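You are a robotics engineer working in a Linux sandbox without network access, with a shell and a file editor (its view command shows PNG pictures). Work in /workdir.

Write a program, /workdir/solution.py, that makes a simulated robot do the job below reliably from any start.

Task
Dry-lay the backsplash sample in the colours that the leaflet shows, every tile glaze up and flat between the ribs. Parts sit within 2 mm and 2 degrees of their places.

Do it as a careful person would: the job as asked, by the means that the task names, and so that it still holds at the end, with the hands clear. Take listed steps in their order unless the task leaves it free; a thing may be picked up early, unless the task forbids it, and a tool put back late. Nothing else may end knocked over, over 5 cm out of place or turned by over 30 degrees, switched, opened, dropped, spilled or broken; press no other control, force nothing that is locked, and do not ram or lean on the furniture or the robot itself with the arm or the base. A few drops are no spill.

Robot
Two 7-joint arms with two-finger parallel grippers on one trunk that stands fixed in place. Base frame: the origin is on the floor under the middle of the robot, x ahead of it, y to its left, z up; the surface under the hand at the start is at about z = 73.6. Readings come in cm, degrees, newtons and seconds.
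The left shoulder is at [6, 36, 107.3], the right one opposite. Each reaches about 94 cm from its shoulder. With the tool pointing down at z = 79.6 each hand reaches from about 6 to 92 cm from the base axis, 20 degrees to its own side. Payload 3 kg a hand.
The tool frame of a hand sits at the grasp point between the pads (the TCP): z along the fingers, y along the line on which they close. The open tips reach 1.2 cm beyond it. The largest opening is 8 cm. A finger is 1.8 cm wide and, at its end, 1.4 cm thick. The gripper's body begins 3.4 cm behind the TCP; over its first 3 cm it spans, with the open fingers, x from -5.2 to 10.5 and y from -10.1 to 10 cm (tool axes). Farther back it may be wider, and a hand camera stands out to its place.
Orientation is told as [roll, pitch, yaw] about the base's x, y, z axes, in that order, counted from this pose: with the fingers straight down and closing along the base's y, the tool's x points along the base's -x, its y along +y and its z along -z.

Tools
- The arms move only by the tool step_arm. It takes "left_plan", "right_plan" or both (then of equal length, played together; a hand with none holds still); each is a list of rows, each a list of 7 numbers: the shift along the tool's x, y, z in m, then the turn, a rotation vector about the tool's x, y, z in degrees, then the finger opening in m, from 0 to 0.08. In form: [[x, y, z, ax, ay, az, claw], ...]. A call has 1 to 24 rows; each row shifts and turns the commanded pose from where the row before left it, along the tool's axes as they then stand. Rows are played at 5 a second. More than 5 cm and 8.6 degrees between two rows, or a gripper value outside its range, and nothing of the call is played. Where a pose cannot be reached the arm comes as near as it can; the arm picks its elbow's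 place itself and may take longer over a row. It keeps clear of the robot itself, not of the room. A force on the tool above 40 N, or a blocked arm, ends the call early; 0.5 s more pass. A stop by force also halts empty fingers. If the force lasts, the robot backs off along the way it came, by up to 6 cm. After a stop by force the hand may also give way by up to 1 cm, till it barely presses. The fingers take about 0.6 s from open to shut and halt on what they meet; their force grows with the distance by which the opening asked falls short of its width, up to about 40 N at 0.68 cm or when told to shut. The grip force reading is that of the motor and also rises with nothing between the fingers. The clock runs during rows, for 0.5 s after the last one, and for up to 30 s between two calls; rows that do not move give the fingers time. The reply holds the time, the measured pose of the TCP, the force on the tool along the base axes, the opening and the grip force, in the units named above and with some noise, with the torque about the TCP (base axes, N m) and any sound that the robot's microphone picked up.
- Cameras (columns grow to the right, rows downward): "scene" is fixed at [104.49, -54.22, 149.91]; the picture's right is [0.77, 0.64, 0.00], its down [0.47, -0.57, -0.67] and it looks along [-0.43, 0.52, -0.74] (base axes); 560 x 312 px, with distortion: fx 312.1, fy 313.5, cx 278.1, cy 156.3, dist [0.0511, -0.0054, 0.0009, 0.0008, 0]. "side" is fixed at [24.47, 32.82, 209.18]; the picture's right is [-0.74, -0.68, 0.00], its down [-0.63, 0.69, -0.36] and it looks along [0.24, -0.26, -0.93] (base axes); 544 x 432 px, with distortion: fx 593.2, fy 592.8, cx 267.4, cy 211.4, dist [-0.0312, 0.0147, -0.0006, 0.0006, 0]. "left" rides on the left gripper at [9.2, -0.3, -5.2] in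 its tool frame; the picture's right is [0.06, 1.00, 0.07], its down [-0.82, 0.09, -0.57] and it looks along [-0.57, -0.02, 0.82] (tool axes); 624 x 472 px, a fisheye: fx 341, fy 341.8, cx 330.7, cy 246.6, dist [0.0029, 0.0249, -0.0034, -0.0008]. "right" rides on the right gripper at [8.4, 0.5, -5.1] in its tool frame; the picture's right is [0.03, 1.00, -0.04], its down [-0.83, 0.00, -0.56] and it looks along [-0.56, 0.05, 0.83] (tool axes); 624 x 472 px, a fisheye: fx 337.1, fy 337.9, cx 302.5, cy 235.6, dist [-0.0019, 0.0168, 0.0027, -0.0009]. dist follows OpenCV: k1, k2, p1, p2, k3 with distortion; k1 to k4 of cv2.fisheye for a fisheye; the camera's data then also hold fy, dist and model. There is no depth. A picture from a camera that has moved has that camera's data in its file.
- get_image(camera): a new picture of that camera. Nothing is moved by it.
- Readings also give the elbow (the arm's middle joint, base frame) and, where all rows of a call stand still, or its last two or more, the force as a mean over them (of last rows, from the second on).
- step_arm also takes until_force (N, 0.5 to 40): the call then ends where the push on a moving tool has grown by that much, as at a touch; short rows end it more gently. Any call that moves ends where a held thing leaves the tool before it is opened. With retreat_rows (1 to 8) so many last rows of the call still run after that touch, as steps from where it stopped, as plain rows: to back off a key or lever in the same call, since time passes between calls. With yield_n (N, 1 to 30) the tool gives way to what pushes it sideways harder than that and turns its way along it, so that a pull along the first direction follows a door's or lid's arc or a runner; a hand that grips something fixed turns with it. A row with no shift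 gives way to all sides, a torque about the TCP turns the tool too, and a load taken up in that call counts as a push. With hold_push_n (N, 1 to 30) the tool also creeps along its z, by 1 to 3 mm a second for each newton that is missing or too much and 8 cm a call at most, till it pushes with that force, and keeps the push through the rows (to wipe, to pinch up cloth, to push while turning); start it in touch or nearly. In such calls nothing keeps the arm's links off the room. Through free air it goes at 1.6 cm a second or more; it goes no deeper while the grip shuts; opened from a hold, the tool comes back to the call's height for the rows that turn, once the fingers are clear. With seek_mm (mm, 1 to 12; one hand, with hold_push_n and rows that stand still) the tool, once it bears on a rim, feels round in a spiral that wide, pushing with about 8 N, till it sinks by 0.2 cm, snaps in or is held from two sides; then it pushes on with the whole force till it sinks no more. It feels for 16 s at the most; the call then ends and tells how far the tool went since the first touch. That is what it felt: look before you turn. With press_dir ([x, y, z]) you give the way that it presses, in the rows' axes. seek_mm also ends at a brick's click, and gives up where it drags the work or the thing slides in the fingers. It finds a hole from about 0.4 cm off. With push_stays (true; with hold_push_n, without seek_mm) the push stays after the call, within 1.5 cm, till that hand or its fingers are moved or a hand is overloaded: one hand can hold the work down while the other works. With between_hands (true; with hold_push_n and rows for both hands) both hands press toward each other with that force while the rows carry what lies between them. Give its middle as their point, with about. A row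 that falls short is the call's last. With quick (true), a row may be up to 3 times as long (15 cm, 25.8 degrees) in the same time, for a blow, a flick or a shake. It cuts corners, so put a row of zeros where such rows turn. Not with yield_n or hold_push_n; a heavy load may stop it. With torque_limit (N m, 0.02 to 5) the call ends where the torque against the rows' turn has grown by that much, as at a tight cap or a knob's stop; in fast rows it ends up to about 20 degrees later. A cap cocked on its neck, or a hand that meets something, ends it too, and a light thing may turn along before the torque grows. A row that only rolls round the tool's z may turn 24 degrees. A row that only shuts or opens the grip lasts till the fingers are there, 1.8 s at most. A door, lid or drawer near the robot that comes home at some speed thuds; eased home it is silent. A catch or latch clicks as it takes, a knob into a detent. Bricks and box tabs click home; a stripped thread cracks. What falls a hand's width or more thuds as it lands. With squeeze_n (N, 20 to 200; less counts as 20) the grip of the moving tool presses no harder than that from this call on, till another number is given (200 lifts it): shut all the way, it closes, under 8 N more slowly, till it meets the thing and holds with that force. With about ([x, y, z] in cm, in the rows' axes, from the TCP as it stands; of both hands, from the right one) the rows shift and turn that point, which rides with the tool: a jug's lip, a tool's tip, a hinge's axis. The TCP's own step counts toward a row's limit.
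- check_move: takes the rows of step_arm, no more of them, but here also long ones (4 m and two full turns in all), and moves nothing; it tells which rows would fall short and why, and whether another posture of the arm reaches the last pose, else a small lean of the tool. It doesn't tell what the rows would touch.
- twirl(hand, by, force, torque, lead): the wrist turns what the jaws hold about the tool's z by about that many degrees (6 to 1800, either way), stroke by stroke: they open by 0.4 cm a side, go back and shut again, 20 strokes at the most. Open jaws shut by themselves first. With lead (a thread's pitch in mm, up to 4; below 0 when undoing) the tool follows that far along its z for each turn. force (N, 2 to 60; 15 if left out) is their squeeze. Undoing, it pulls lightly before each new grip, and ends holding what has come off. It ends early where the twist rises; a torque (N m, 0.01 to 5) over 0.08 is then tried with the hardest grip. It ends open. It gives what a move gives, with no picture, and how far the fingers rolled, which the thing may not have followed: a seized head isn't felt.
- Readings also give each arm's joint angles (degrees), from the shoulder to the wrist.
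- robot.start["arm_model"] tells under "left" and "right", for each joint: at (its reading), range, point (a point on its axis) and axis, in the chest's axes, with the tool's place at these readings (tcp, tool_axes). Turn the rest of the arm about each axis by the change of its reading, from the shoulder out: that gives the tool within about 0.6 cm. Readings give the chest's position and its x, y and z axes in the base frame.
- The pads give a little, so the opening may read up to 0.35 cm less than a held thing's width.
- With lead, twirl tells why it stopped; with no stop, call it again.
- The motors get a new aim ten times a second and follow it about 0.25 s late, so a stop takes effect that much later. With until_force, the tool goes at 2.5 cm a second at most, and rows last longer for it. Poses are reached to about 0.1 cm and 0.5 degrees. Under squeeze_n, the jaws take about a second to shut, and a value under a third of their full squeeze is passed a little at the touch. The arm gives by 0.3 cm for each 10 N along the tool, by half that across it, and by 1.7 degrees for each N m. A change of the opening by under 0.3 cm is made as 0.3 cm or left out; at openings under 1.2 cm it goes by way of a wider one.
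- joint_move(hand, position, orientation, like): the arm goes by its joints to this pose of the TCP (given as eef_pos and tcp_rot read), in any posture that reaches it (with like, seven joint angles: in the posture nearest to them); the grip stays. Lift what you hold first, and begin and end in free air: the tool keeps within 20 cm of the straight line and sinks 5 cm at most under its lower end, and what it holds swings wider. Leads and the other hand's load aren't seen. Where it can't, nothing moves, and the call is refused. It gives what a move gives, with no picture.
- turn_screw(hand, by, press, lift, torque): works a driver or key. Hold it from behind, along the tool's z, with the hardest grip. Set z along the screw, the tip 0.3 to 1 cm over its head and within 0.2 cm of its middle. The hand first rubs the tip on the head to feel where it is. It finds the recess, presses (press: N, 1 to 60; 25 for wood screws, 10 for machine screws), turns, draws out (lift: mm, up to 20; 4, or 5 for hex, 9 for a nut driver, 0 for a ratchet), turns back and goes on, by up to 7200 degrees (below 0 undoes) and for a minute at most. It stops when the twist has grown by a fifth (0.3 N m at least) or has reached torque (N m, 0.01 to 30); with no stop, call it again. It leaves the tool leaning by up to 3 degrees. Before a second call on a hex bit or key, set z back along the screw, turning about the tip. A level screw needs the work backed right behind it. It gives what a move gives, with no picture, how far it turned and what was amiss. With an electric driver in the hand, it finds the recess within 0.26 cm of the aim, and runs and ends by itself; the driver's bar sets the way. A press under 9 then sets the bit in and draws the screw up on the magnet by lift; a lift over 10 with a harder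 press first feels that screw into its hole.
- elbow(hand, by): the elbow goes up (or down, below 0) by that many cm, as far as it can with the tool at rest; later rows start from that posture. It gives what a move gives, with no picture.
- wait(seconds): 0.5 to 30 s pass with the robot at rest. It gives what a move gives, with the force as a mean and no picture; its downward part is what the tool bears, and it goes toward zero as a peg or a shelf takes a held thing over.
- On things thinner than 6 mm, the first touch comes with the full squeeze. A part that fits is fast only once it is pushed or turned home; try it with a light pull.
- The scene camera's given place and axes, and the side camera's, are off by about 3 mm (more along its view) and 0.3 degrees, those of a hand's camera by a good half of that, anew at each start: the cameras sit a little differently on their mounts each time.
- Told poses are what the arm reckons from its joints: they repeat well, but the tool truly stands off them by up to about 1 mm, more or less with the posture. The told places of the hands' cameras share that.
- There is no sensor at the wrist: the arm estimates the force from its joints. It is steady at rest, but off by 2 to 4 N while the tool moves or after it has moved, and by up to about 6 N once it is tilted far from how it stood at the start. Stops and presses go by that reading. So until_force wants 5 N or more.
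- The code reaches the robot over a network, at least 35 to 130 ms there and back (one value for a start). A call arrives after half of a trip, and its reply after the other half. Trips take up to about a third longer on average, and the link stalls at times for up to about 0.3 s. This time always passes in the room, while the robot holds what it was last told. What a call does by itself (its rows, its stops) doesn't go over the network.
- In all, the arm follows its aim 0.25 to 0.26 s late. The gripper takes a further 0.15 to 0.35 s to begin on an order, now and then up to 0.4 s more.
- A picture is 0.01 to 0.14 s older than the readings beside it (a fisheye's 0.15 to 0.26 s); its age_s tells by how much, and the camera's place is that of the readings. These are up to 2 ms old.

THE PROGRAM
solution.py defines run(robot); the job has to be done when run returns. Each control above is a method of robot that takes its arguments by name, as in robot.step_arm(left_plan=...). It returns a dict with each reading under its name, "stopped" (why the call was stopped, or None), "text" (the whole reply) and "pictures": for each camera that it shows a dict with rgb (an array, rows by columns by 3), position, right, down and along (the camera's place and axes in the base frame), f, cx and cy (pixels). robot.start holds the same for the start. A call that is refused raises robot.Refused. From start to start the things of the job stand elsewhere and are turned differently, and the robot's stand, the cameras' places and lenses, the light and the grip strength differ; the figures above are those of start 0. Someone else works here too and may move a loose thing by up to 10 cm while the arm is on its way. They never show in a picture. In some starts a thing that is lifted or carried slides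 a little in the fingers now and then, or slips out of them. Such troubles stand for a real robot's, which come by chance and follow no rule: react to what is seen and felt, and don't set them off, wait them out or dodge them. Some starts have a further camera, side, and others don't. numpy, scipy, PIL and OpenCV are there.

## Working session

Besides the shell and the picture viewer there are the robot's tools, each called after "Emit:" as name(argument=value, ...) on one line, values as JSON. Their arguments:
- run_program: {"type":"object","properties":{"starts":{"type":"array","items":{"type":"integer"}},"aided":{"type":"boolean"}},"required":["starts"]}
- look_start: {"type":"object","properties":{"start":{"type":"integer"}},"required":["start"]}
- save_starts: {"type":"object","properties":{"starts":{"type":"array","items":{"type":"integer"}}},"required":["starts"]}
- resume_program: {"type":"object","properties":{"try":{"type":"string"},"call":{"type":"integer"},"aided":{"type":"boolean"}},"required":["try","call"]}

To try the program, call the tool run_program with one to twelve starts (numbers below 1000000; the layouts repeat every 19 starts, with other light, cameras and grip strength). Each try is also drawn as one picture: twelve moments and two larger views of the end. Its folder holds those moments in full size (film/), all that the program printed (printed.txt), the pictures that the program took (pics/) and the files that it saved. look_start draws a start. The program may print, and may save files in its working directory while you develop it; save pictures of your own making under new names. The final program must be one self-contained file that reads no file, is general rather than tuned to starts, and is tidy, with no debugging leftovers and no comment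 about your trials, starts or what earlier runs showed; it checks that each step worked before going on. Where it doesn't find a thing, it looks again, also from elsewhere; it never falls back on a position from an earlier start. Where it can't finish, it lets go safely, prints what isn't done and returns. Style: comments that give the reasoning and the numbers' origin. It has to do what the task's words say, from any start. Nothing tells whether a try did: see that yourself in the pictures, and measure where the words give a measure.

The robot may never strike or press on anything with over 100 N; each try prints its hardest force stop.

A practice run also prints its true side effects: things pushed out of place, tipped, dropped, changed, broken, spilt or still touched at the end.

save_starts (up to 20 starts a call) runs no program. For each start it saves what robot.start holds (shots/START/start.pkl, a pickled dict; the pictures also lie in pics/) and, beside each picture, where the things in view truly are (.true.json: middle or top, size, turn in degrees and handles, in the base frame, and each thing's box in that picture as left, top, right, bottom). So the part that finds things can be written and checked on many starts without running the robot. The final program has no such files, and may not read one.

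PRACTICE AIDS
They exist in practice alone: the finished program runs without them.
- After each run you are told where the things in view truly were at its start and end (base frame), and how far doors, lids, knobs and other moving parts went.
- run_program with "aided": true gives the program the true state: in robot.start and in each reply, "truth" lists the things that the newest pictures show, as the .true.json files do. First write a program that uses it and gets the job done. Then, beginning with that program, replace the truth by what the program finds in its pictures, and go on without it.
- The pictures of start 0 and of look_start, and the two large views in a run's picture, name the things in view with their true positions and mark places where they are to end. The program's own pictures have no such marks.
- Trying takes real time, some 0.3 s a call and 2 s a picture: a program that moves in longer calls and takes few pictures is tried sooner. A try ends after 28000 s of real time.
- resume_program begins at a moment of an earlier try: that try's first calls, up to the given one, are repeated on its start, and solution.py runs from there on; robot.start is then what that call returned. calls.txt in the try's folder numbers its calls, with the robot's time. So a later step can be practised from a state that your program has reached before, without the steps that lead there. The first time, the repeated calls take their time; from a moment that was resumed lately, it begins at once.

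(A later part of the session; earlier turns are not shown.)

```bash
cd /workdir; head -812 runs/008_start0/detail.txt | grep -v -E '^    [0-9]' | cut -c1-130 | awk 'NR<=60 || NR>=165'; sed -n '520,530p' runs/008_start0/calls.txt; ls runs/008_start0/pics | head -5; ls runs/008_start0/pics | wc -l
```

```text
  touch measure_board left -0.39
 board left [63.15 -0.2  76.01] 0.96 1.0305 [ 0.25  0.32  0.13 -0.11  0.12  0.18]
  touch measure_board right 0.05
 board right [63.2  -0.23 76.06] 0.86 1.0311 [ 0.03  0.18 -0.01  0.01 -0.21  0.12]
 leaflet bbbgwwgygwgwbrr [ 22.75  26.84  -2.35  24.16 -19.04  -2.35] 60.1
 survey
  fit follow_board board -0.4 -0.3 0.4 0.0 0.0 0.0 sup 0.96 n 374 sd [0.11 0.14 0.05]
  fit follow_board board 0.4 -0.1 0.4 0.0 -0.0 -0.0 sup 0.94 n 724 sd [0.07 0.08 0.04]
 surveyed 15 bla [79.18 14.24 75.36] y85 t0; bla [ 78.56 -11.12  75.36] y83 t0; bla [77.07  1.03 75.38] y97 t0; gre [ 57.05 -23.48
FILL Tile 1 (black) (1.75, 2, 2, 0.5, 90)
 plan lay left bla [77.07  1.03 75.38] y97 t0 hold [0.   0.   1.51] 0 slack 0.8 
  locate black -0.2 0.8 -0.5 -0.0 -0.1 -0.8 sup 1.00 n 21 [76.99  1.   75.34] 96.2
  fit pick black -1.0 0.3 -0.1 0.0 0.1 -0.6 sup 0.94 n 19 sd [0.22 0.17 0.27]
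  fit aim_at black 0.4 -0.1 -0.1 0.0 0.6 0.4 sup 0.83 n 19 sd [0.24 0.12 0.19]
  fit follow_board board -0.2 1.0 0.1 0.0 0.0 -0.1 sup 0.99 n 92 sd [0.18 0.16 0.09]
  fit aim_at black -0.2 -0.2 0.0 0.0 -0.2 0.1 sup 1.00 n 19 sd [0.21 0.12 0.18]
  fit follow_board board 0.1 -0.2 -0.0 0.0 0.0 -0.1 sup 0.98 n 204 sd [0.12 0.1  0.06]
  release [-0.59 -0.38 -0.23]
  fit follow_board board 0.2 0.4 0.3 0.0 0.0 0.1 sup 0.90 n 132 sd [0.16 0.17 0.08]
  fit tile_in black 0.5 2.0 1.3 0.3 -0.9 -0.3 sup 1.00 n 30 sd [0.59 0.17 0.2 ]
  touch settle left 0.00
FILL Tile 2 (black) (1.75, 0, 2, 0.5, 90)
 plan lay right bla [ 78.56 -11.12  75.36] y83 t0 hold [0.   0.   1.51] 0 slack 3.3 
  locate black 0.7 -0.5 -0.1 -0.0 -0.1 -0.7 sup 0.92 n 33 [ 78.62 -11.05  75.35] 82.7
  fit pick black 0.5 -0.0 0.0 0.0 -0.1 0.1 sup 0.97 n 19 sd [0.19 0.15 0.23]
  fit aim_at black -0.1 -0.4 0.0 0.0 0.2 0.2 sup 0.81 n 19 sd [0.21 0.13 0.19]
  fit follow_board board 0.2 -0.6 0.2 -0.0 0.0 -0.1 sup 0.98 n 100 sd [0.11 0.15 0.07]
  release [ 0.47 -0.7   0.12]
  fit follow_board board -0.4 0.3 -0.0 -0.0 0.0 -0.0 sup 0.98 n 103 sd [0.14 0.12 0.09]
  fit tile_in black 1.7 -1.7 -0.5 0.6 -3.5 -0.2 sup 0.94 n 30 sd [0.61 0.19 0.26]
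  touch settle right 0.03
FILL Tile 3 (black) (1.75, -2, 2, 0.5, 90)
 plan fetch left bla [79.18 14.24 75.36] y85 t0 hold [0.   0.13 1.4 ] 6 slack 5.6 [46.8   2.59 74.18]
  locate black -0.1 1.3 -0.1 -0.1 -0.1 -0.7 sup 1.00 n 23 [79.05 14.24 75.35] 84.4
  fit pick black -0.8 0.6 -0.0 0.0 -0.1 -0.6 sup 1.00 n 19 sd [0.22 0.16 0.25]
  release [-46.63  73.13 -24.34]
 plan lay right bla [46.8   2.59 74.18] y91 t0 hold [0.   0.   1.51] 0 slack 23.3 
  locate black 2.9 -0.1 0.0 -0.0 -0.0 0.4 sup 0.87 n 33 [46.8   2.88 74.18] 91.2
  fit pick black 0.2 -0.1 -0.2 0.0 -0.2 -0.0 sup 1.00 n 19 sd [0.19 0.14 0.22]
  fit aim_at black 0.0 -0.0 0.0 -0.0 0.0 0.0 sup 0.83 n 19 sd [0.2  0.12 0.18]
  fit follow_board board 0.3 -0.5 0.1 -0.0 -0.0 0.0 sup 0.96 n 80 sd [0.27 0.16 0.11]
  fit aim_at black 0.0 -0.0 -0.1 -0.0 -0.0 -0.0 sup 1.00 n 19 sd [0.19 0.12 0.18]
  fit follow_board board 0.0 0.1 0.1 -0.0 -0.0 0.0 sup 0.96 n 179 sd [0.16 0.1  0.07]
  release [ 0.11 -0.19  0.18]
  fit follow_board board 0.5 -0.2 0.2 -0.0 0.0 -0.1 sup 0.98 n 98 sd [0.23 0.16 0.08]
  fit tile_in black 0.8 -1.1 1.3 0.2 -2.2 0.4 sup 0.98 n 30 sd [0.56 0.19 0.23]
  touch settle right 0.01
FILL Tile 4 (green) (1, 1, 2, 1, 90)
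 plan lay left gre [70.57 20.65 75.44] y3 t0 hold [0.   0.   1.51] 0 slack 13.5 
  locate green 0.6 0.5 -1.0 0.2 -0.2 0.0 sup 1.00 n 39 [70.63 20.71 75.35] 3.4
  fit pick green -0.6 0.1 0.2 0.1 0.1 0.4 sup 1.00 n 29 sd [0.16 0.1  0.16]
  fit aim_at green -0.1 -0.2 0.1 0.0 0.0 -0.0 sup 0.86 n 29 sd [0.16 0.13 0.18]
  fit follow_board board -0.5 0.4 -0.4 -0.0 0.0 0.2 sup 0.94 n 78 sd [0.14 0.09 0.06]
  release [-0.63 -0.54  3.66]
  fit follow_board board -0.3 0.1 0.2 0.0 0.0 -0.1 sup 0.81 n 118 sd [0.19 0.17 0.08]
  fit tile_in green -2.2 0.1 -1.2 -0.3 0.7 0.5 sup 0.99 n 34 sd [0.38 0.11 0.22]
  touch settle left -0.01
FILL Tile 5 (white) (0.5, 2.5, 2, 1, 0)
 plan lay left whi [57.24 30.24 75.41] y175 t0 hold [0.   0.   1.51] 0 slack 28.0 
  locate white -0.4 0.1 -0.3 -0.1 -0.0 -0.1 sup 1.00 n 39 [57.29 30.23 75.38] 174.5
  locate blue -0.3 0.3 -0.2 -0.0 -0.1 0.0 sup 1.00 n 25 [ 45.85 -24.13  74.16] 91.0
  fit pick blue -0.9 -0.1 0.1 0.0 -0.2 -0.1 sup 0.83 n 17 sd [0.3  0.29 0.53]
  fit aim_at blue -0.1 0.0 0.1 -0.0 -0.3 -0.0 sup 0.83 n 17 sd [0.27 0.19 0.26]
  fit follow_board board -0.4 0.3 0.5 -0.0 0.0 0.2 sup 1.00 n 18 sd [0.71 0.73 0.37]
  fit aim_at blue -0.1 0.0 0.1 0.0 -0.0 0.0 sup 0.83 n 17 sd [0.27 0.19 0.26]
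  fit follow_board board 0.1 -0.7 0.2 -0.0 0.0 -0.1 sup 1.00 n 39 sd [0.21 0.27 0.15]
  fit aim_at blue 0.3 -0.2 -0.1 -0.0 0.1 -0.1 sup 0.83 n 17 sd [0.27 0.19 0.26]
  fit follow_board board 0.3 -0.1 0.0 -0.0 0.0 -0.2 sup 0.97 n 56 sd [0.14 0.2  0.09]
  release [-0.1  -0.28  3.04]
  fit follow_board board -0.3 0.4 0.0 0.0 0.0 0.1 sup 0.83 n 15 sd [0.49 0.52 0.25]
  fit tile_in blue -1.1 -2.3 -1.6 -0.3 0.4 -0.0 sup 0.98 n 20 sd [0.16 0.63 0.62]
  touch settle left 0.00
FILL Tile 14 (red) (-1.75, 1.5, 3, 0.5, 90)
 plan lay left red [79.29 30.67 75.36] y90 t0 hold [0.   0.   1.51] 0 slack 6.4 
  locate red -2.4 3.5 0.0 -0.1 -0.1 0.3 sup 1.00 n 42 [78.94 30.42 75.36] 90.8
 plan lay right red [ 79.62 -28.13  75.36] y94 t0 hold [0.   0.   1.51] 0 slack 5.9 
  locate red 0.5 -0.2 0.2 -0.1 -0.0 0.2 sup 1.00 n 42 [ 79.64 -28.08  75.38] 94.5
  fit pick red 1.1 -0.3 0.4 -0.0 -0.1 -0.1 sup 0.98 n 28 sd [0.13 0.09 0.09]
  fit aim_at red -0.2 0.6 -0.1 -0.0 -0.1 -0.1 sup 1.00 n 28 sd [0.12 0.08 0.09]
  fit follow_board board -0.5 0.3 0.0 -0.0 -0.0 -0.1 sup 1.00 n 13 sd [0.24 0.39 0.2 ]
  fit aim_at red -0.0 -0.6 -0.1 0.0 -0.1 0.1 sup 1.00 n 27 sd [0.12 0.08 0.09]
  fit follow_board board -0.1 -0.0 -0.1 0.0 -0.0 -0.0 sup 1.00 n 24 sd [0.11 0.28 0.15]
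  release [ 0.55 -0.33  3.48]
  fit follow_board board 0.0 1.7 -0.2 0.0 -0.0 -0.0 sup 1.00 n 9 sd [0.24 0.89 0.55]
  fit tile_in red -3.1 -0.2 0.7 0.1 -0.0 0.0 sup 0.87 n 45 sd [0.29 0.18 0.11]
  touch settle right 0.01
FILL Tile 15 (red) (-1.75, -1.5, 3, 0.5, 90)
 plan slide left red [78.94 30.42 75.36] y91 t0 lean 0 [0.92 0.4  0.  ]
  locate red 0.7 -0.8 -0.1 0.1 -0.0 0.0 sup 1.00 n 60 [79.02 30.49 75.35] 90.8
  touch slide left 0.02
 plan lay left red [79.94 30.89 75.35] y91 t0 hold [0.   0.   1.51] 0 slack 5.8 
  locate red -1.3 0.8 0.0 -0.1 -0.0 -1.4 sup 1.00 n 42 [79.86 30.76 75.36] 89.4
 plan slide left red [79.86 30.76 75.36] y89 t0 lean 0 [0.92 0.4  0.  ]
  locate red 0.1 -0.8 -0.0 0.1 0.0 0.0 sup 1.00 n 60 [79.94 30.77 75.35] 89.4
  touch slide left 0.04
 plan lay left red [80.86 31.17 75.35] y89 t0 hold [0.   0.   1.51] 0 slack 4.9 
  locate red -0.5 0.5 -0.0 -0.1 -0.0 0.5 sup 1.00 n 42 [80.8  31.11 75.35] 89.9
  fit pick red 0.0 -0.3 0.3 0.0 -0.0 0.3 sup 1.00 n 31 sd [0.11 0.09 0.09]
  fit aim_at red -0.2 0.0 0.4 -0.0 -0.0 -0.0 sup 1.00 n 31 sd [0.11 0.08 0.09]
  fit follow_board board 0.8 0.0 -0.0 0.0 -0.0 0.1 sup 0.50 n 6 sd [0.34 3.   0.41]
  fit aim_at red 0.2 0.1 -0.0 -0.0 0.2 -0.1 sup 1.00 n 31 sd [0.11 0.08 0.09]
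  fit follow_board board 0.7 -0.6 -0.3 0.0 -0.0 0.0 sup 0.99 n 22 sd [0.13 0.32 0.17]
  release [-0.37  0.44  3.98]
  fit follow_board board 0.0 0.0 0.0 0.0 0.0 0.0 sup 0.00 n 0 sd [3.  3.  0.7]
  fit tile_in red -4.8 0.2 -2.8 -0.2 0.8 0.4 sup 0.99 n 42 sd [0.4  0.18 0.12]
  touch settle left 0.00
  fit follow_board board 1.5 0.0 -0.0 -0.0 -0.0 0.1 sup 0.29 n 57 sd [0.18 3.   0.09]
  fit tile_in black -1.0 -0.9 -0.2 0.9 -0.6 0.3 sup 0.93 n 59 sd [0.51 0.76 1.04]
  fit tile_in black 1.8 -0.9 0.1 0.7 -0.6 0.9 sup 0.68 n 51 sd [0.44 0.99 1.1 ]
SAY Tile 2 (black) does not pass the last look.
  fit tile_in black 0.2 1.6 1.7 0.7 0.6 -0.5 sup 0.75 n 66 sd [0.33 0.7  0.82]
SAY Tile 3 (black) does not pass the last look.
  fit tile_in green -1.5 -1.6 0.5 2.7 0.2 -0.1 sup 0.99 n 113 sd [0.19 0.32 0.4 ]
SAY Tile 4 (green) does not pass the last look.
  fit tile_in white 0.5 -1.2 1.7 -2.9 0.8 -0.1 sup 0.97 n 136 sd [0.21 0.16 0.23]
SAY Tile 5 (white) does not pass the last look.
  fit tile_in white 0.5 -1.1 1.0 -1.0 0.8 0.1 sup 0.98 n 118 sd [0.19 0.08 0.15]
  fit tile_in green -0.8 -0.3 1.5 2.3 1.1 -0.2 sup 0.94 n 122 sd [0.15 0.12 0.18]
SAY Tile 7 (green) does not pass the last look.
  fit tile_in yellow 0.9 -1.0 3.1 1.4 -1.3 0.3 sup 0.73 n 72 sd [0.25 0.22 0.54]
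SAY Tile 8 (yellow) does not pass the last look.
  fit tile_in green 1.3 -1.4 0.8 1.8 0.8 -0.0 sup 0.89 n 125 sd [0.19 0.1  0.18]
SAY Tile 9 (green) does not pass the last look.
  fit tile_in white -1.8 -1.5 0.7 2.7 -0.6 0.4 sup 1.00 n 134 sd [0.19 0.28 0.31]
SAY Tile 10 (white) does not pass the last look.
  fit tile_in green 0.8 -1.9 0.6 2.9 0.7 -0.4 sup 0.92 n 125 sd [0.22 0.16 0.23]
SAY Tile 11 (green) does not pass the last look.
  fit tile_in white -1.7 -0.3 1.1 2.1 -0.7 0.0 sup 0.94 n 128 sd [0.12 0.11 0.18]
SAY Tile 12 (white) does not pass the last look.
  fit tile_in blue 0.6 -1.8 0.9 1.6 2.1 -0.0 sup 0.96 n 80 sd [0.21 0.16 0.42]
SAY Tile 13 (blue) does not pass the last look.
  fit tile_in red -0.3 -1.9 6.0 -15.5 -1.0 0.1 sup 0.59 n 136 sd [0.37 0.09 0.09]
SAY Tile 14 (red) does not pass the last look.
  fit tile_in red -1.9 -0.5 1.2 2.6 -0.8 0.3 sup 0.62 n 129 sd [0.35 0.18 0.15]
520 876.5 s get_image
521 878.6 s step_arm
522 880.6 s step_arm
523 881.6 s step_arm
524 884.1 s step_arm
525 886.2 s step_arm
526 887.2 s step_arm
527 891.3 s step_arm
528 891.4 s get_image
529 895.6 s step_arm
530 895.7 s get_image
000_left.json
000_left.png
000_right.json
000_right.png
000_scene.json
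4360
```

```bash
cd /workdir && ls -la . src dev runs tmp | head -120 && wc -l src/*.py && cat dev/build.sh dev/rec.py dev/trace.py
```

```text
.:
total 108
drwxr-xr-x  9 agent agent  4096 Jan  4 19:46 .
drwxr-xr-x 22 root  root   4096 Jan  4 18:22 ..
drwxr-xr-x  2 agent agent  4096 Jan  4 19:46 dev
drwxr-xr-x  2 agent agent  4096 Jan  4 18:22 pics
drwxr-xr-x 15 agent agent  4096 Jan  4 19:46 runs
drwxr-xr-x 35 agent agent  4096 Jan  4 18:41 shots
-rw-r--r--  1 agent agent 70637 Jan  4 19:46 solution.py
drwxr-xr-x  2 agent agent  4096 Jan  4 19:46 src
drwxr-xr-x  3 agent agent  4096 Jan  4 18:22 start0
drwxr-xr-x  2 agent agent  4096 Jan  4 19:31 tmp

dev:
total 80
drwxr-xr-x 2 agent agent 4096 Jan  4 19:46 .
drwxr-xr-x 9 agent agent 4096 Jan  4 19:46 ..
-rw-r--r-- 1 agent agent 2509 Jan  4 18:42 base.py
-rwxr-xr-x 1 agent agent  229 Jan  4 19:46 build.sh
-rw-r--r-- 1 agent agent 1654 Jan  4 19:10 cache.py
-rw-r--r-- 1 agent agent 1246 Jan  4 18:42 cam.py
-rw-r--r-- 1 agent agent 6554 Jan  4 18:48 collect1.py
-rw-r--r-- 1 agent agent 2559 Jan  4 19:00 data.py
-rw-r--r-- 1 agent agent 4492 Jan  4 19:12 exp2.py
-rw-r--r-- 1 agent agent 3161 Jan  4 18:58 prof.py
-rw-r--r-- 1 agent agent  977 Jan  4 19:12 rec.py
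-rw-r--r-- 1 agent agent  783 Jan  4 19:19 t_board.py
-rw-r--r-- 1 agent agent 1942 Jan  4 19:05 t_const.py
-rw-r--r-- 1 agent agent 1198 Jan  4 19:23 t_find.py
-rw-r--r-- 1 agent agent 1263 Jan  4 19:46 t_plan.py
-rw-r--r-- 1 agent agent 2129 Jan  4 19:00 t_tiles.py
-rw-r--r-- 1 agent agent 1420 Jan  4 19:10 t_tint.py
-rw-r--r-- 1 agent agent 2314 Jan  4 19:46 trace.py

runs:
total 60
drwxr-xr-x 15 agent agent 4096 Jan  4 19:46 .
drwxr-xr-x  9 agent agent 4096 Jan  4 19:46 ..
drwxr-xr-x  4 agent agent 4096 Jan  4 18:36 002_start0
drwxr-xr-x  4 agent agent 4096 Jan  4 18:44 004_start0
drwxr-xr-x  4 agent agent 4096 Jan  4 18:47 005_start1
drwxr-xr-x  4 agent agent 4096 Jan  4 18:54 006_start1
drwxr-xr-x  4 agent agent 4096 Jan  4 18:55 006_start10
drwxr-xr-x  4 agent agent 4096 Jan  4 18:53 006_start14
drwxr-xr-x  4 agent agent 4096 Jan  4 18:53 006_start15
drwxr-xr-x  4 agent agent 4096 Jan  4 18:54 006_start17
drwxr-xr-x  4 agent agent 4096 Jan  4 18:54 006_start3
drwxr-xr-x  4 agent agent 4096 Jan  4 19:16 007_start0
drwxr-xr-x  4 agent agent 4096 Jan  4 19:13 007_start10
drwxr-xr-x  4 agent agent 4096 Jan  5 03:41 008_start0
drwxr-xr-x  4 agent agent 4096 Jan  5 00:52 008_start15

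src:
total 88
drwxr-xr-x 2 agent agent  4096 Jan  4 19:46 .
drwxr-xr-x 9 agent agent  4096 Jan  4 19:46 ..
-rw-r--r-- 1 agent agent  6014 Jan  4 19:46 a_geometry.py
-rw-r--r-- 1 agent agent  7418 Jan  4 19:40 b_things.py
-rw-r--r-- 1 agent agent  8501 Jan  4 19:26 c_vision.py
-rw-r--r-- 1 agent agent 10955 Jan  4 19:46 d_finding.py
-rw-r--r-- 1 agent agent  5439 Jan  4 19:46 e_arm.py
-rw-r--r-- 1 agent agent  8951 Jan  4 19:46 f_planning.py
-rw-r--r-- 1 agent agent 20068 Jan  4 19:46 g_job.py

tmp:
total 404128
drwxr-xr-x 2 agent agent     4096 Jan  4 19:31 .
drwxr-xr-x 9 agent agent     4096 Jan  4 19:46 ..
-rw-r--r-- 1 agent agent  2787912 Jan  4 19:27 a.png
-rw-r--r-- 1 agent agent 63695293 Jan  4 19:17 look1.pkl
-rw-r--r-- 1 agent agent 63695586 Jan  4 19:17 look10.pkl
-rw-r--r-- 1 agent agent 63695021 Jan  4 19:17 look14.pkl
-rw-r--r-- 1 agent agent 63695018 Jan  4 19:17 look15.pkl
-rw-r--r-- 1 agent agent 63695293 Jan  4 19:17 look17.pkl
-rw-r--r-- 1 agent agent 63695849 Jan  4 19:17 look3.pkl
-rw-r--r-- 1 agent agent  3784302 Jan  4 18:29 m_left_0.png
-rw-r--r-- 1 agent agent   409255 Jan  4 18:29 m_left_18.png
-rw-r--r-- 1 agent agent  3828661 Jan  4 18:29 m_left_9.png
-rw-r--r-- 1 agent agent  3661027 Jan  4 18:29 m_right_0.png
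-rw-r--r-- 1 agent agent   467568 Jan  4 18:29 m_right_18.png
-rw-r--r-- 1 agent agent  3699855 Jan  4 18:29 m_right_9.png
-rw-r--r-- 1 agent agent  3442620 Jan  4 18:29 m_scene_0.png
-rw-r--r-- 1 agent agent  2110422 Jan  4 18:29 m_scene_12.png
-rw-r--r-- 1 agent agent  3483107 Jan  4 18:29 m_side_0.png
-rw-r--r-- 1 agent agent   404245 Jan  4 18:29 m_side_18.png
-rw-r--r-- 1 agent agent  3443116 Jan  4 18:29 m_side_9.png
-rw-r--r-- 1 agent agent      957 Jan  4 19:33 o.txt
-rw-r--r-- 1 agent agent      947 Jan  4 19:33 o2.txt
-rw-r--r-- 1 agent agent    45304 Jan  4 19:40 sol.py
-rw-r--r-- 1 agent agent      716 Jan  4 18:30 tr.py
-rw-r--r-- 1 agent agent      621 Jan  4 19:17 v1.py
-rw-r--r-- 1 agent agent      602 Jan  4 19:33 v2.py
  159 src/a_geometry.py
  154 src/b_things.py
  164 src/c_vision.py
  216 src/d_finding.py
  116 src/e_arm.py
  172 src/f_planning.py
  397 src/g_job.py
 1378 total
#!/bin/bash
cd /workdir
if [ "$1" = final ]; then cat src/[a-z]_*.py > solution.py; else cat src/[a-z]_*.py dev/rec.py dev/trace.py "$@" > solution.py; fi
python -m py_compile solution.py && wc -l solution.py; rm -rf __pycache__


import pickle as _pk, builtins as _b
_f=open('detail.txt','w')
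np.set_printoptions(precision=2,suppress=True,linewidth=200)
def note(*a): _b.print(*a,file=_f,flush=True)
class Rec:
    def __init__(s,r): s.r=r; s.start=r.start; s.Refused=r.Refused; s.log=[('start',{},r.start)]; s.last=r.start
    def __getattr__(s,n):
        def call(**k):
            L=getattr(s.r,n)(**k); s.log.append((n,k,L)); s.last=L
            if n=='step_arm':
                h='left' if 'left_plan' in k else 'right'
                note('   ',len(s.log)-1,L['time_s'],h[0],len(k[h+'_plan']),{a:b for a,b in k.items() if 'plan' not in a},L[h+'_eef_pos'],L[h+'_tcp_rot'],'F',L[h+'_ft_force'],'g',L[h+'_finger_gap'],(L['stopped'] or '')[:90])
            else: note('   ',len(s.log)-1,n)
            return L
        return call
    def save(s):
        _pk.dump([(n,k,{a:(v if a!='pictures' else {c:dict(p) for c,p in v.items()}) for a,v in L.items()}) for n,k,L in s.log],open('log.pkl','wb'))
import sys as _s, time as _t
_six=lambda e:' '.join('%.1f'%x for x in np.r_[e.p*10,turn_vector(e.R)])
_fit=fit
def fit(model,views,others,spread,reach):
    r=_fit(model,views,others,spread,reach); who=_s._getframe(1).f_code.co_name
    if who!='locate': note('  fit',who,getattr(model,'colour','board'),_six(model.pose.inverse()@r.model.pose),'sup %.2f n %d sd'%(r.support,r.count),np.sqrt(np.diag(r.covariance))[[0,1,5]]*[10,10,1])
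    return r
_loc=locate
def locate(g,views,solids):
    r=_loc(g,views,solids)
    if _s._getframe(1).f_code.co_name!='find_tiles': note('  locate',g.colour,_six(g.pose.inverse()@r.model.pose),'sup %.2f n %d'%(r.support,r.count),r.model.pose.p,'%.1f'%r.model.pose.yaw)
    return r
def _wrap(name,before=None,after=None):
    f=getattr(Job,name)
    def g(self,*a,**k):
        if before: before(self,*a)
        r=f(self,*a,**k)
        if after: after(self,r,*a)
        return r
    setattr(Job,name,g)
_T=lambda t:'%s %s y%.0f t%.0f'%(t.colour[:3],t.pose.p,t.pose.yaw,t.pose.tilt)
_wrap('fill',lambda s,p:note('FILL',describe(p,s.colours),p))
_wrap('survey',lambda s,*a:note(' survey',*a),lambda s,r,*a:note(' surveyed',len(s.loose),'; '.join(map(_T,s.loose))))
_wrap('touch',None,lambda s,r,arm,tool,w:note('  touch',_s._getframe(2).f_code.co_name,arm.name,'%.2f'%r))
_wrap('measure_board',None,lambda s,r,arm:note(' board',arm.name,r.pose.p,'%.2f %.4f'%(r.pose.yaw,r.scale),arm.mount))
_wrap('read_leaflet',None,lambda s,r:note(' leaflet',''.join(c[0] for c in s.colours.values()),s.board.pose.local(s.fixtures[0].corners()[[4,6]]).ravel(),'%.1f'%s.fixtures[0].pose.tilt))
def _pl(s,r,*a):
    k,h=r
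    if k=='slide': note(' plan slide',h[0].name,_T(h[1]),'lean %.0f'%h[2].tilt,h[3])
    elif k: note(' plan',k,h[0].arm.name,_T(h[0].tile),'hold',h[0].hold.p,'%.0f'%h[0].hold.tilt,'slack %.1f'%h[0].arm.slack(h[0].tile.pose@h[0].hold),h[1].p if k=='fetch' else '')
_wrap('plan',None,_pl)
def _rel(s):
    t=s.held.arm.pose@s.held.hold.inverse(); pk=min(POCKETS,key=lambda p:np.linalg.norm(s.board.seat(p).p-t.p)); note('  release',s.board.seat(pk).local(t.p)*10)
_wrap('release',_rel)
def print(*a): _b.print(*a); note('SAY',*a)
_run=run
def run(robot):
    R=Rec(robot); t=_t.time()
    try: _run(R)
    finally: R.save(); note('real',_t.time()-t,'cpu',_t.process_time())
```

```bash
cd /workdir && cat src/a_*.py src/b_*.py src/c_*.py
```

```text
"""Dry-lay the backsplash sample.

Lengths are in cm, angles in degrees and forces in N throughout.
"""
import itertools
from collections import Counter
from dataclasses import dataclass, replace

import cv2
import numpy as np
from scipy.ndimage import gaussian_filter1d
from scipy.optimize import linprog, minimize
from scipy.spatial.transform import Rotation

# ------------------------------------------------------------------ the kit
# The kit's proportions, measured by camera and fingertip and given here for a
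# pitch of 5 cm.  Its real size differs by some percent, so all of them are
# multiplied by the scale that is measured at the start.
PITCH = 5.0
JOINT = 0.3                    # a tile is this much smaller than its cells
THICK = 1.15                   # a tile's thickness
GLAZE = 0.31                   # the glaze reaches this far down a tile's side
ROUND = 0.15                   # radius of the glaze's edge
RIB_WIDTH, RIB_HEIGHT = 0.14, 0.5
SLAB = (21.3, 31.3, 1.2)       # the backer board without its ribs
BASE = (32.3, 76.9, 1.15)      # the plank that carries board and loose tiles
BASE_AHEAD = 4.35              # from the board's middle to the plank's
CLEATS = [((x * 11.25, 0), (1.0, 7.5, 0.75)) for x in (1, -1)] + \
         [((0, y * 16.25), (5.6, 1.0, 0.75)) for y in (1, -1)]

# Length and width in pitches of the tiles of each colour.
CELLS = {'black': (2, 0.5), 'red': (3, 0.5), 'green': (2, 1), 'white': (2, 1),
         'yellow': (1, 1), 'blue': (1, 1)}

# The pockets as (x, y, length, width, turn), in pitches from the board's
# middle, x away from the robot and y to its left, grouped as the leaflet's
# steps group them: far border, left pinwheel, right pinwheel, near border.
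STEPS = [
    [(1.75, 2, 2, 0.5, 90), (1.75, 0, 2, 0.5, 90), (1.75, -2, 2, 0.5, 90)],
    [(1, 1, 2, 1, 90), (0.5, 2.5, 2, 1, 0), (-0.5, 0.5, 2, 1, 0), (-1, 2, 2, 1, 90),
     (0, 1.5, 1, 1, 0)],
    [(0.5, -0.5, 2, 1, 0), (1, -2, 2, 1, 90), (-0.5, -2.5, 2, 1, 0), (-1, -1, 2, 1, 90),
     (0, -1.5, 1, 1, 0)],
    [(-1.75, 1.5, 3, 0.5, 90), (-1.75, -1.5, 3, 0.5, 90)],
]
POCKETS = [pocket for step in STEPS for pocket in step]

UP = np.array([0.0, 0.0, 1.0])


# ----------------------------------------------------------------- geometry
def turn(x=0.0, y=0.0, z=0.0):
    """Rotation matrix of a rotation vector."""
    return cv2.Rodrigues(np.radians([x, y, z]).astype(float))[0]


def turn_vector(matrix):
    return Rotation.from_matrix(matrix).as_rotvec(degrees=True)


def unit(v):
    return v / (np.linalg.norm(v, axis=-1, keepdims=True) + 1e-12)


def ramp(value, zero, one):
    """A soft threshold: 0 at `zero`, rising to 1 at `one`."""
    return np.clip((value - zero) / (one - zero), 0, 1)


class Pose:
    """A frame: its origin p and its axes, the columns of R."""

    def __init__(self, p=(0, 0, 0), R=np.eye(3)):
        self.p, self.R = np.array(p, float), R

    def __matmul__(self, other):
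        return Pose(self.place(other.p), self.R @ other.R)

    def inverse(self):
        return Pose(-self.p @ self.R, self.R.T)

    def place(self, points):
        return np.asarray(points) @ self.R.T + self.p

    def local(self, points):
        return (np.asarray(points) - self.p) @ self.R

    def nudged(self, x):
        """Shifted by x[:3] and turned by x[3:6] along its own axes."""
        return self @ Pose(x[:3], turn(*x[3:6]))

    def shifted(self, by):
        return Pose(self.p + by, self.R)

    def at_height(self, z):
        return Pose([*self.p[:2], z], self.R)

    @property
    def tilt(self):
        return np.degrees(np.arccos(min(1.0, abs(self.R[2, 2]))))

    @property
    def yaw(self):
        return np.degrees(np.arctan2(-self.R[0, 1], self.R[1, 1]))


@dataclass(eq=False)
class Box:
    pose: Pose
    half: np.ndarray

    def corners(self):
        return self.pose.place(np.array(list(itertools.product((1, -1), repeat=3))) * self.half)

    def distance(self, points):
        """How far points are outside the box; below 0 inside it."""
        out = abs(self.pose.local(points)) - self.half
        return np.linalg.norm(np.maximum(out, 0), axis=-1) + np.minimum(out.max(-1), 0)

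    def entry(self, start, end, grow=0.0):
        """The share of each way from start to end at which it enters the box, else inf."""
        a, b = self.pose.local(start), self.pose.local(end)
        half, way = self.half + grow, b - a + 1e-9
        one, other = (-half - a) / way, (half - a) / way
        first, last = np.minimum(one, other).max(-1), np.maximum(one, other).min(-1)
        return np.where((first < last) & (last > 0) & (first < 1), first, np.inf)


def span_box(frame, low, high):
    """The box between two corners that are given in a frame."""
    low, high = np.array(low, float), np.array(high, float)
    return Box(frame @ Pose((low + high) / 2), abs(high - low) / 2)


def heights(boxes, points, grow=0.0):
    """Height of the highest of the boxes, widened by `grow`, over or under each point."""
    top = np.array(points, float)
    top[..., 2] = 200.0
    share = np.min([box.entry(top, top - 200 * UP, np.array([grow, grow, 0])) for box in boxes], 0)
    return 200.0 * (1 - np.minimum(share, 1))


def lattice(low, high, cell):
    """A grid of points in the plane z = 0; x grows with the rows and y with the columns."""
    xs, ys = (np.linspace(a, b, round((b - a) / cell) + 1) for a, b in zip(low, high))
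    return np.stack(np.meshgrid(xs, ys, 0.0, indexing='ij'), -1)[:, :, 0]


def outline(half, spacing, corner):
    """Points along a rectangle's sides, `corner` clear of its ends, with outward normals."""
    points, normals = [], []
    for axis, sign in itertools.product((0, 1), (1, -1)):
        length = half[1 - axis] - corner
        for along in np.linspace(-length, length, max(3, int(2 * length / spacing) + 1)):
            normals.append(sign * np.eye(3)[axis])
            points.append(normals[-1] * half[axis] + along * np.eye(3)[1 - axis])
    return np.array(points), np.array(normals)


# ------------------------------------------------------ the tiles and board
# Colours are compared as "tints": (log brightness, log red/green, log
# green/blue).  A camera's exposure and colour cast only add a constant to
# these, so the difference of two tints in one picture is free of both.
# These are the tints of the glazes, the bare clay and the board less the plank's.
TINT = {'black': (-1.05, 0.0, -0.13), 'white': (0.48, -0.07, -0.15), 'red': (-0.5, 0.85, -0.02),
        'green': (-0.52, -0.62, 0.09), 'yellow': (0.05, 0.13, 0.92), 'blue': (-0.38, -0.38, -0.8),
        'clay': (-0.6, 0.4, 0.15), 'board': (0.0, -0.14, -0.19)}


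def tint(rgb):
    r, g, b = np.moveaxis(np.asarray(rgb) + 8.0, -1, 0)    # + 8 calms the grain in the dark
    return np.stack([np.log((r + g + b) / 3), np.log(r / g), np.log(g / b)], -1)


def likeness(tints, colour):
    """How much like this glaze, from 0 to 1.  Gloss only pales a glaze, so its hue decides."""
    light, chroma = tints[..., 0], tints[..., 1:] - TINT['white'][1:]
    strength = np.linalg.norm(chroma, axis=-1)
    if colour == 'white':
        return ramp(light, 0.12, 0.3) * ramp(strength, 0.22, 0.12)
    if colour == 'black':
        return ramp(light, -0.3, -0.6) * ramp(strength, 0.36, 0.24)
    pure = np.subtract(TINT[colour], TINT['white'])[1:]
    return ramp(strength / np.linalg.norm(pure), 0.25, 0.5) * ramp(unit(chroma) @ unit(pure), 0.85, 0.95)


@dataclass(eq=False)
class Tile(Box):
    """Its x runs along its length, its z out of the glaze."""
    colour: str

    def moved(self, pose):
        return replace(self, pose=pose)

    def edges(self, eye):
        """Edges that show from `eye` (own axes): points, directions and changes of tint.

        Each change is the one met on crossing the edge out of the tile.
        """
        points, normals = outline(self.half, 0.8, 0.55)
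        along = np.cross(UP, normals)
        glaze, clay = np.array(TINT[self.colour]), np.array(TINT['clay'])
        sight = unit(eye - points - self.half[2] * UP)
        facing = (sight * normals).sum(1)
        front, back = facing > 0.05, facing < -0.02
        # A side that faces away ends where the line of sight grazes the rounding.
        grazed = points + self.half[2] * UP + ROUND * (unit(np.cross(along, sight)) - normals - UP)
        # What lies beyond a glaze of middling brightness may be lighter or darker.
        beyond = -glaze * (1 if self.colour in ('black', 'white') else [0, 1, 1])
        parts = [(grazed, back, beyond),
                 (points + (self.half[2] - GLAZE) * UP, front, clay - glaze),
                 (points - self.half[2] * UP, facing > 0.15, -clay * [0, 1, 1])]
        return (np.vstack([p[use] for p, use, _ in parts]),
                np.vstack([along[use] for _, use, _ in parts]),
                np.vstack([np.tile(change, (use.sum(), 1)) for _, use, change in parts]))


@dataclass(eq=False)
class Board:
    """Its origin is the middle of the pockets' floor; `laid` maps pockets to colours."""
    pose: Pose
    scale: float
    laid: dict

    def moved(self, pose):
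        return replace(self, pose=pose)

    def tile(self, colour, pose):
        size = [*(np.array(CELLS[colour]) * PITCH - JOINT), THICK]
        return Tile(pose, np.array(size) * self.scale / 2, colour)

    def seat(self, pocket):
        """The pose of a tile that lies in the middle of this pocket."""
        x, y, _, _, yaw = pocket
        return self.pose @ Pose(np.array([x * PITCH, y * PITCH, THICK / 2]) * self.scale, turn(z=yaw))

    def laid_tiles(self):
        return [self.tile(colour, self.seat(pocket)) for pocket, colour in self.laid.items()]

    def block(self, middle, size, foot):
        half = np.array(size) * self.scale / 2
        return Box(self.pose @ Pose(np.array([*middle, foot]) * self.scale + half[2] * UP), half)

    @property
    def plank(self):
        return self.block((BASE_AHEAD, 0), BASE, -SLAB[2] - BASE[2])

    def solids(self, each_rib=False):
        """Table, plank, cleats, board and laid tiles; the ribs singly or as one block."""
        boxes = [self.block((0, 0), (300, 300, 1), -SLAB[2] - BASE[2] - 1), self.plank,
                 self.block((0, 0), SLAB, -SLAB[2])]
        boxes += [self.block(middle, size, -SLAB[2]) for middle, size in CLEATS]
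        spans = rib_lines() if each_rib else [np.array([[-2, -3], [2, 3]]) * PITCH]
        boxes += [self.block((a + b) / 2, (*(abs(b - a) + RIB_WIDTH), RIB_HEIGHT), 0) for a, b in spans]
        return boxes + self.laid_tiles()

    def edges(self, eye):
        """As Tile.edges: the ribs' upper edges, where a light top meets a dark wall."""
        walls = [outline(np.array([2, 3]) * PITCH + RIB_WIDTH / 2, 1.0, 0.7)]
        for x, y, length, width, yaw in POCKETS:
            if (x, y, length, width, yaw) not in self.laid:
                frame = Pose([x * PITCH, y * PITCH, 0], turn(z=yaw))
                points, normals = outline((np.array([length, width]) * PITCH - RIB_WIDTH) / 2, 1.0, 0.6)
                walls.append((frame.place(points), -normals @ frame.R.T))
        points, normals = (np.vstack(part) for part in zip(*walls))
        points = (points + RIB_HEIGHT * UP) * self.scale
        use = (unit(eye - points) * normals).sum(1) > 0.03
        return points[use], np.cross(UP, normals[use]), np.tile([-1.0, 0, 0], (use.sum(), 1))


def pocket_corners(pocket, share=1.0):
    """Corners of a pocket's cells, or of their inner share, on a board of scale 1."""
    x, y, length, width, yaw = pocket
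    half = np.array((width, length) if yaw else (length, width)) * share / 2
    return (np.array([x, y]) + half * [[1, 1], [1, -1], [-1, -1], [-1, 1]]) * PITCH


def rib_lines():
    return [pair for corners in map(pocket_corners, POCKETS)
            for pair in zip(corners, np.roll(corners, 1, 0))]


# ---------------------------------------------------------------- the hand
# From the robot's data sheet, in tool axes.
OPEN = 8.0
TIP = 1.22                     # the fingertips' reach beyond the TCP
FINGER_WIDTH, FINGER_THICK = 1.8, 1.4
BODY_BEHIND, BODY_SPAN = 3.4, 10.1
DOWN = np.diag([-1.0, 1.0, -1.0])      # the tool's axes at roll = pitch = yaw = 0


def hand_boxes(tool, gap):
    """The parts of a hand that its own camera sees: body, finger roots and pads."""
    boxes = [span_box(tool, (-2.2, -BODY_SPAN, -12), (2.2, BODY_SPAN, -BODY_BEHIND))]
    for side in (1, -1):
        inner = side * gap / 2
        boxes.append(span_box(tool, (-1.1, inner + side * 0.8, -BODY_BEHIND), (1.1, inner + side * 2.6, -0.7)))
        boxes.append(span_box(tool, (-FINGER_WIDTH / 2, inner, -0.7),
                              (FINGER_WIDTH / 2, inner + side * FINGER_THICK, TIP)))
    return boxes


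def hand_points(gap, margin):
    """Points on the hand's underside, in tool axes; `margin` widens the fingers."""
    half = np.array([FINGER_WIDTH / 2, FINGER_THICK]) + margin
    pad = lattice((-half[0], gap / 2), (half[0], gap / 2 + half[1]), 0.5).reshape(-1, 3)
    finger = np.vstack([pad + TIP * UP, pad + 0.4 * UP, pad + [0, 0.6, -0.7]])
    # The body and the camera's bracket keep half a centimetre clear.
    body = lattice((-3.5, -BODY_SPAN - 0.5), (3.5, BODY_SPAN + 0.5), 1.8).reshape(-1, 3)
    bracket = lattice((3.5, -2.5), (11.5, 2.5), 1.8).reshape(-1, 3)
    return np.vstack([finger, finger * [1, -1, 1], np.vstack([body, bracket]) - (BODY_BEHIND - 0.4) * UP])


# ------------------------------------------------- fitting models to edges
class View:
    """A picture of a hand's fisheye camera."""

    def __init__(self, picture, mount, hand):
        self.rgb = np.asarray(picture['rgb'], np.float32)
        axes = np.array([picture['right'], picture['down'], picture['along']], float).T
        self.told = Pose(picture['position'], Rotation.from_matrix(axes).as_matrix())
        self.mount = mount     # the told pose's error; shared with the arm, which refines it
        self.hand = hand       # boxes of the hand, which hide what is behind them
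        self.focal = np.array([picture['f'], picture['fy']], float)
        self.centre = np.array([picture['cx'], picture['cy']], float)
        self.lens = [*np.array(picture['dist'], float)[::-1], 1.0]

    @property
    def camera(self):
        return self.told.nudged(self.mount)

    def project(self, points, camera=None):
        q = (camera or self.camera).local(points)
        off = np.hypot(q[..., 0], q[..., 1]) + 1e-9
        angle = np.minimum(np.arctan2(off, q[..., 2]), 1.5)
        radius = angle * np.polyval(self.lens, angle ** 2)
        return q[..., :2] * (radius / off)[..., None] * self.focal + self.centre

    def sample(self, pixels):
        pixels = pixels.astype(np.float32)
        return cv2.remap(self.rgb, pixels[..., 0], pixels[..., 1], cv2.INTER_LINEAR,
                         borderMode=cv2.BORDER_REPLICATE)

    def sees(self, points, others=()):
        """Whether points lie in the picture, short of its black corners, and are not hidden."""
        pixels, eye = self.project(points), self.camera.p
        size = np.array(self.rgb.shape[1::-1])
        seen = ((pixels > 6) & (pixels < size - 7)).all(-1)
        seen &= np.linalg.norm((pixels - self.centre) / self.focal, axis=-1) < 0.98
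        for box in self.hand:
            seen &= np.isinf(box.entry(eye, points, 0.2))
        short = points + 0.2 * unit(eye - points)      # what a point lies on doesn't hide it
        for box in others:
            seen &= np.isinf(box.entry(eye, short, 0.08))
        return seen

    def tints(self, grid):
        return tint(self.sample(self.project(grid)))


class Marks:
    """The steps in one picture that may be a model's edges.

    Each edge point gets a profile across the edge, averaged over 0.6 cm along
    it, and keeps that profile's four best steps within `reach`.
    """

    def __init__(self, view, model, others, reach):
        pose, eye = model.pose, view.camera.p
        points, along, change = model.edges(pose.local(eye))
        ends = pose.place(points[:, None] + along[:, None] * np.linspace(-0.3, 0.3, 7)[:, None])
        seen = view.sees(ends[:, ::3], others).all(1)
        self.view, self.points, self.along = view, points[seen], along[seen]
        line = view.project(ends[seen])
        self.pixels = line[:, 3]
        self.normals = unit(line[:, 6] - line[:, 0]) @ [[0, 1], [-1, 0]]
        self.zoom = view.focal[0] / np.linalg.norm(ends[seen, 3] - eye, axis=1)    # pixels per cm
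        self.offsets = self.strength = np.zeros((0, 4))
        if seen.any():
            self.find_steps(line, change[seen], reach * self.zoom + 2)

    def find_steps(self, line, change, reach):
        last = np.ceil(reach.max()) + 4
        across = np.arange(-last, last + 0.1, 0.5)
        pixels = line[:, :, None] + self.normals[:, None, None] * across[:, None]
        rgb = self.view.sample(pixels.reshape(len(line), -1, 2)).reshape(len(line), 7, -1, 3).mean(1)
        slope = gaussian_filter1d(rgb, 1.6, axis=1, order=1)
        # A change of hue counts more than one of brightness, which glints and shadows also make.
        slope += 1.5 * (slope - slope.mean(2, keepdims=True))
        step = np.linalg.norm(slope, axis=2)
        before, after = np.roll(step, 1, 1), np.roll(step, -1, 1)
        peak = (step > before) & (step >= after) & (abs(across) < reach[:, None])
        place = across + 0.25 * (after - before) / np.maximum(2 * step - before - after, 1e-6)
        contrast = step / (gaussian_filter1d(rgb.mean(2), 5, axis=1) + 20)
        weights = np.array([1, 2, 2])
        met = unit(gaussian_filter1d(tint(rgb), 2.5, axis=1, order=1) * weights)
        alike = ramp((met * unit(change * weights)[:, None]).sum(2), -0.1, 0.4)
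        strength = peak * alike * np.tanh(np.maximum(contrast - 0.012, 0) / 0.06)    # grain makes 0.01
        best = np.argsort(-strength, 1)[:, :4]
        self.offsets = np.take_along_axis(np.where(peak, place, 1e3), best, 1)
        self.strength = np.take_along_axis(strength, best, 1)

    def shift(self, pose, scale=1.0, camera=None):
        """How many pixels each edge point moves across its edge for another pose."""
        pixels = self.view.project(pose.place(self.points * scale), camera)
        return ((pixels - self.pixels) * self.normals).sum(1)


def align(marks, shifts, x, spread, reach):
    """Find the parameters x with which shifts(x) puts the edge points on marked steps.

    Each point is shared softly among its steps, within a window that narrows
    from `reach` to a third of it, so that the points agree on one pose and
    stray steps drop out.  `spread` is how far x is expected to lie from zero.
    Returns x, its covariance and for each point how well it sits on a step.
    """
    offsets, strength, zoom = (np.concatenate([getattr(m, name) for m in marks])
                               for name in ('offsets', 'strength', 'zoom'))
    now = shifts(x)
    slopes = np.array([(shifts(x + 1e-3 * e) - now) / 1e-3 for e in np.eye(len(x))]).T
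    prior, move = np.diag(1 / np.square(spread)), np.zeros(len(x))
    for window in np.geomspace(reach / 2, reach / 6, 8):
        miss = offsets - (now + slopes @ move)[:, None]
        width = np.maximum(window * zoom, 0.8)[:, None]
        share = strength ** 2 * np.exp(-0.5 * (miss / width) ** 2)
        share /= share.sum(1, keepdims=True) + 0.15
        # Points of one edge err together, so none counts for better than a pixel.
        share /= np.maximum(width / 2, 1) ** 2
        firmness = slopes.T @ (slopes * share.sum(1)[:, None]) + prior
        move += np.linalg.solve(firmness, slopes.T @ (share * miss).sum(1) - prior @ (x + move))
    miss = offsets - (now + slopes @ move)[:, None]
    near = ramp(abs(miss) / np.maximum(0.05 * zoom, 1.0)[:, None], 2, 1)
    return x + move, np.linalg.inv(firmness), (ramp(strength, 0, 0.35) * near).max(1)


@dataclass
class Fit:
    model: object
    support: float             # share of the edge points in view that sit on a step
    count: int                 # number of edge points in view
    covariance: np.ndarray


def fit(model, views, others, spread, reach):
    """Move a tile or the board, which lies within about `reach`, onto its edges."""
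    start, x = model.pose, np.zeros(6)
    for window in np.geomspace(reach, 0.1, 3 if reach > 0.3 else 2):
        marks = [Marks(view, model, others, window) for view in views]
        x, covariance, sits = align(
            marks, lambda y: np.concatenate([m.shift(start.nudged(y)) for m in marks]), x, spread, window)
        model = model.moved(start.nudged(x))
    # A narrow tile's short ends count as much as its long sides, which any stripe would match.
    lengthwise = np.concatenate([abs(m.along[:, 0]) > 0.5 for m in marks])
    support = np.mean([sits[use].sum() / max(use.sum(), 3) for use in (lengthwise, ~lengthwise)])
    return Fit(model, support, len(sits), covariance)


def calibrate(board, views):
    """Fit the board's pose and scale and the error of the camera's mount to one arm's views.

    The mount's error (about 0.3 cm and 0.3 degrees) turns with the hand while
    the board stays, so views from several sides tell them apart.  Only their
    heights can't be told apart: the board's is kept as it was felt.
    """
    mount, start, x = views[0].mount, board, np.zeros(13)
    spread = [1, 1, 0.005, 0.05, 0.05, 2, 0.03] + [0.3] * 6
    for window in (0.9, 0.5, 0.25, 0.12, 0.1):
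        marks = [Marks(view, board, (), window) for view in views]
        stretch = start.scale / board.scale
        x, _, sits = align(marks, lambda y: np.concatenate(
            [m.shift(start.pose.nudged(y), stretch * (1 + y[6]), m.view.told.nudged(y[7:])) for m in marks]),
            x, spread, window)
        board = Board(start.pose.nudged(x), start.scale * (1 + x[6]), start.laid)
        mount[:] = x[7:]
    return board, sits.sum() / max(len(sits), 100)
```

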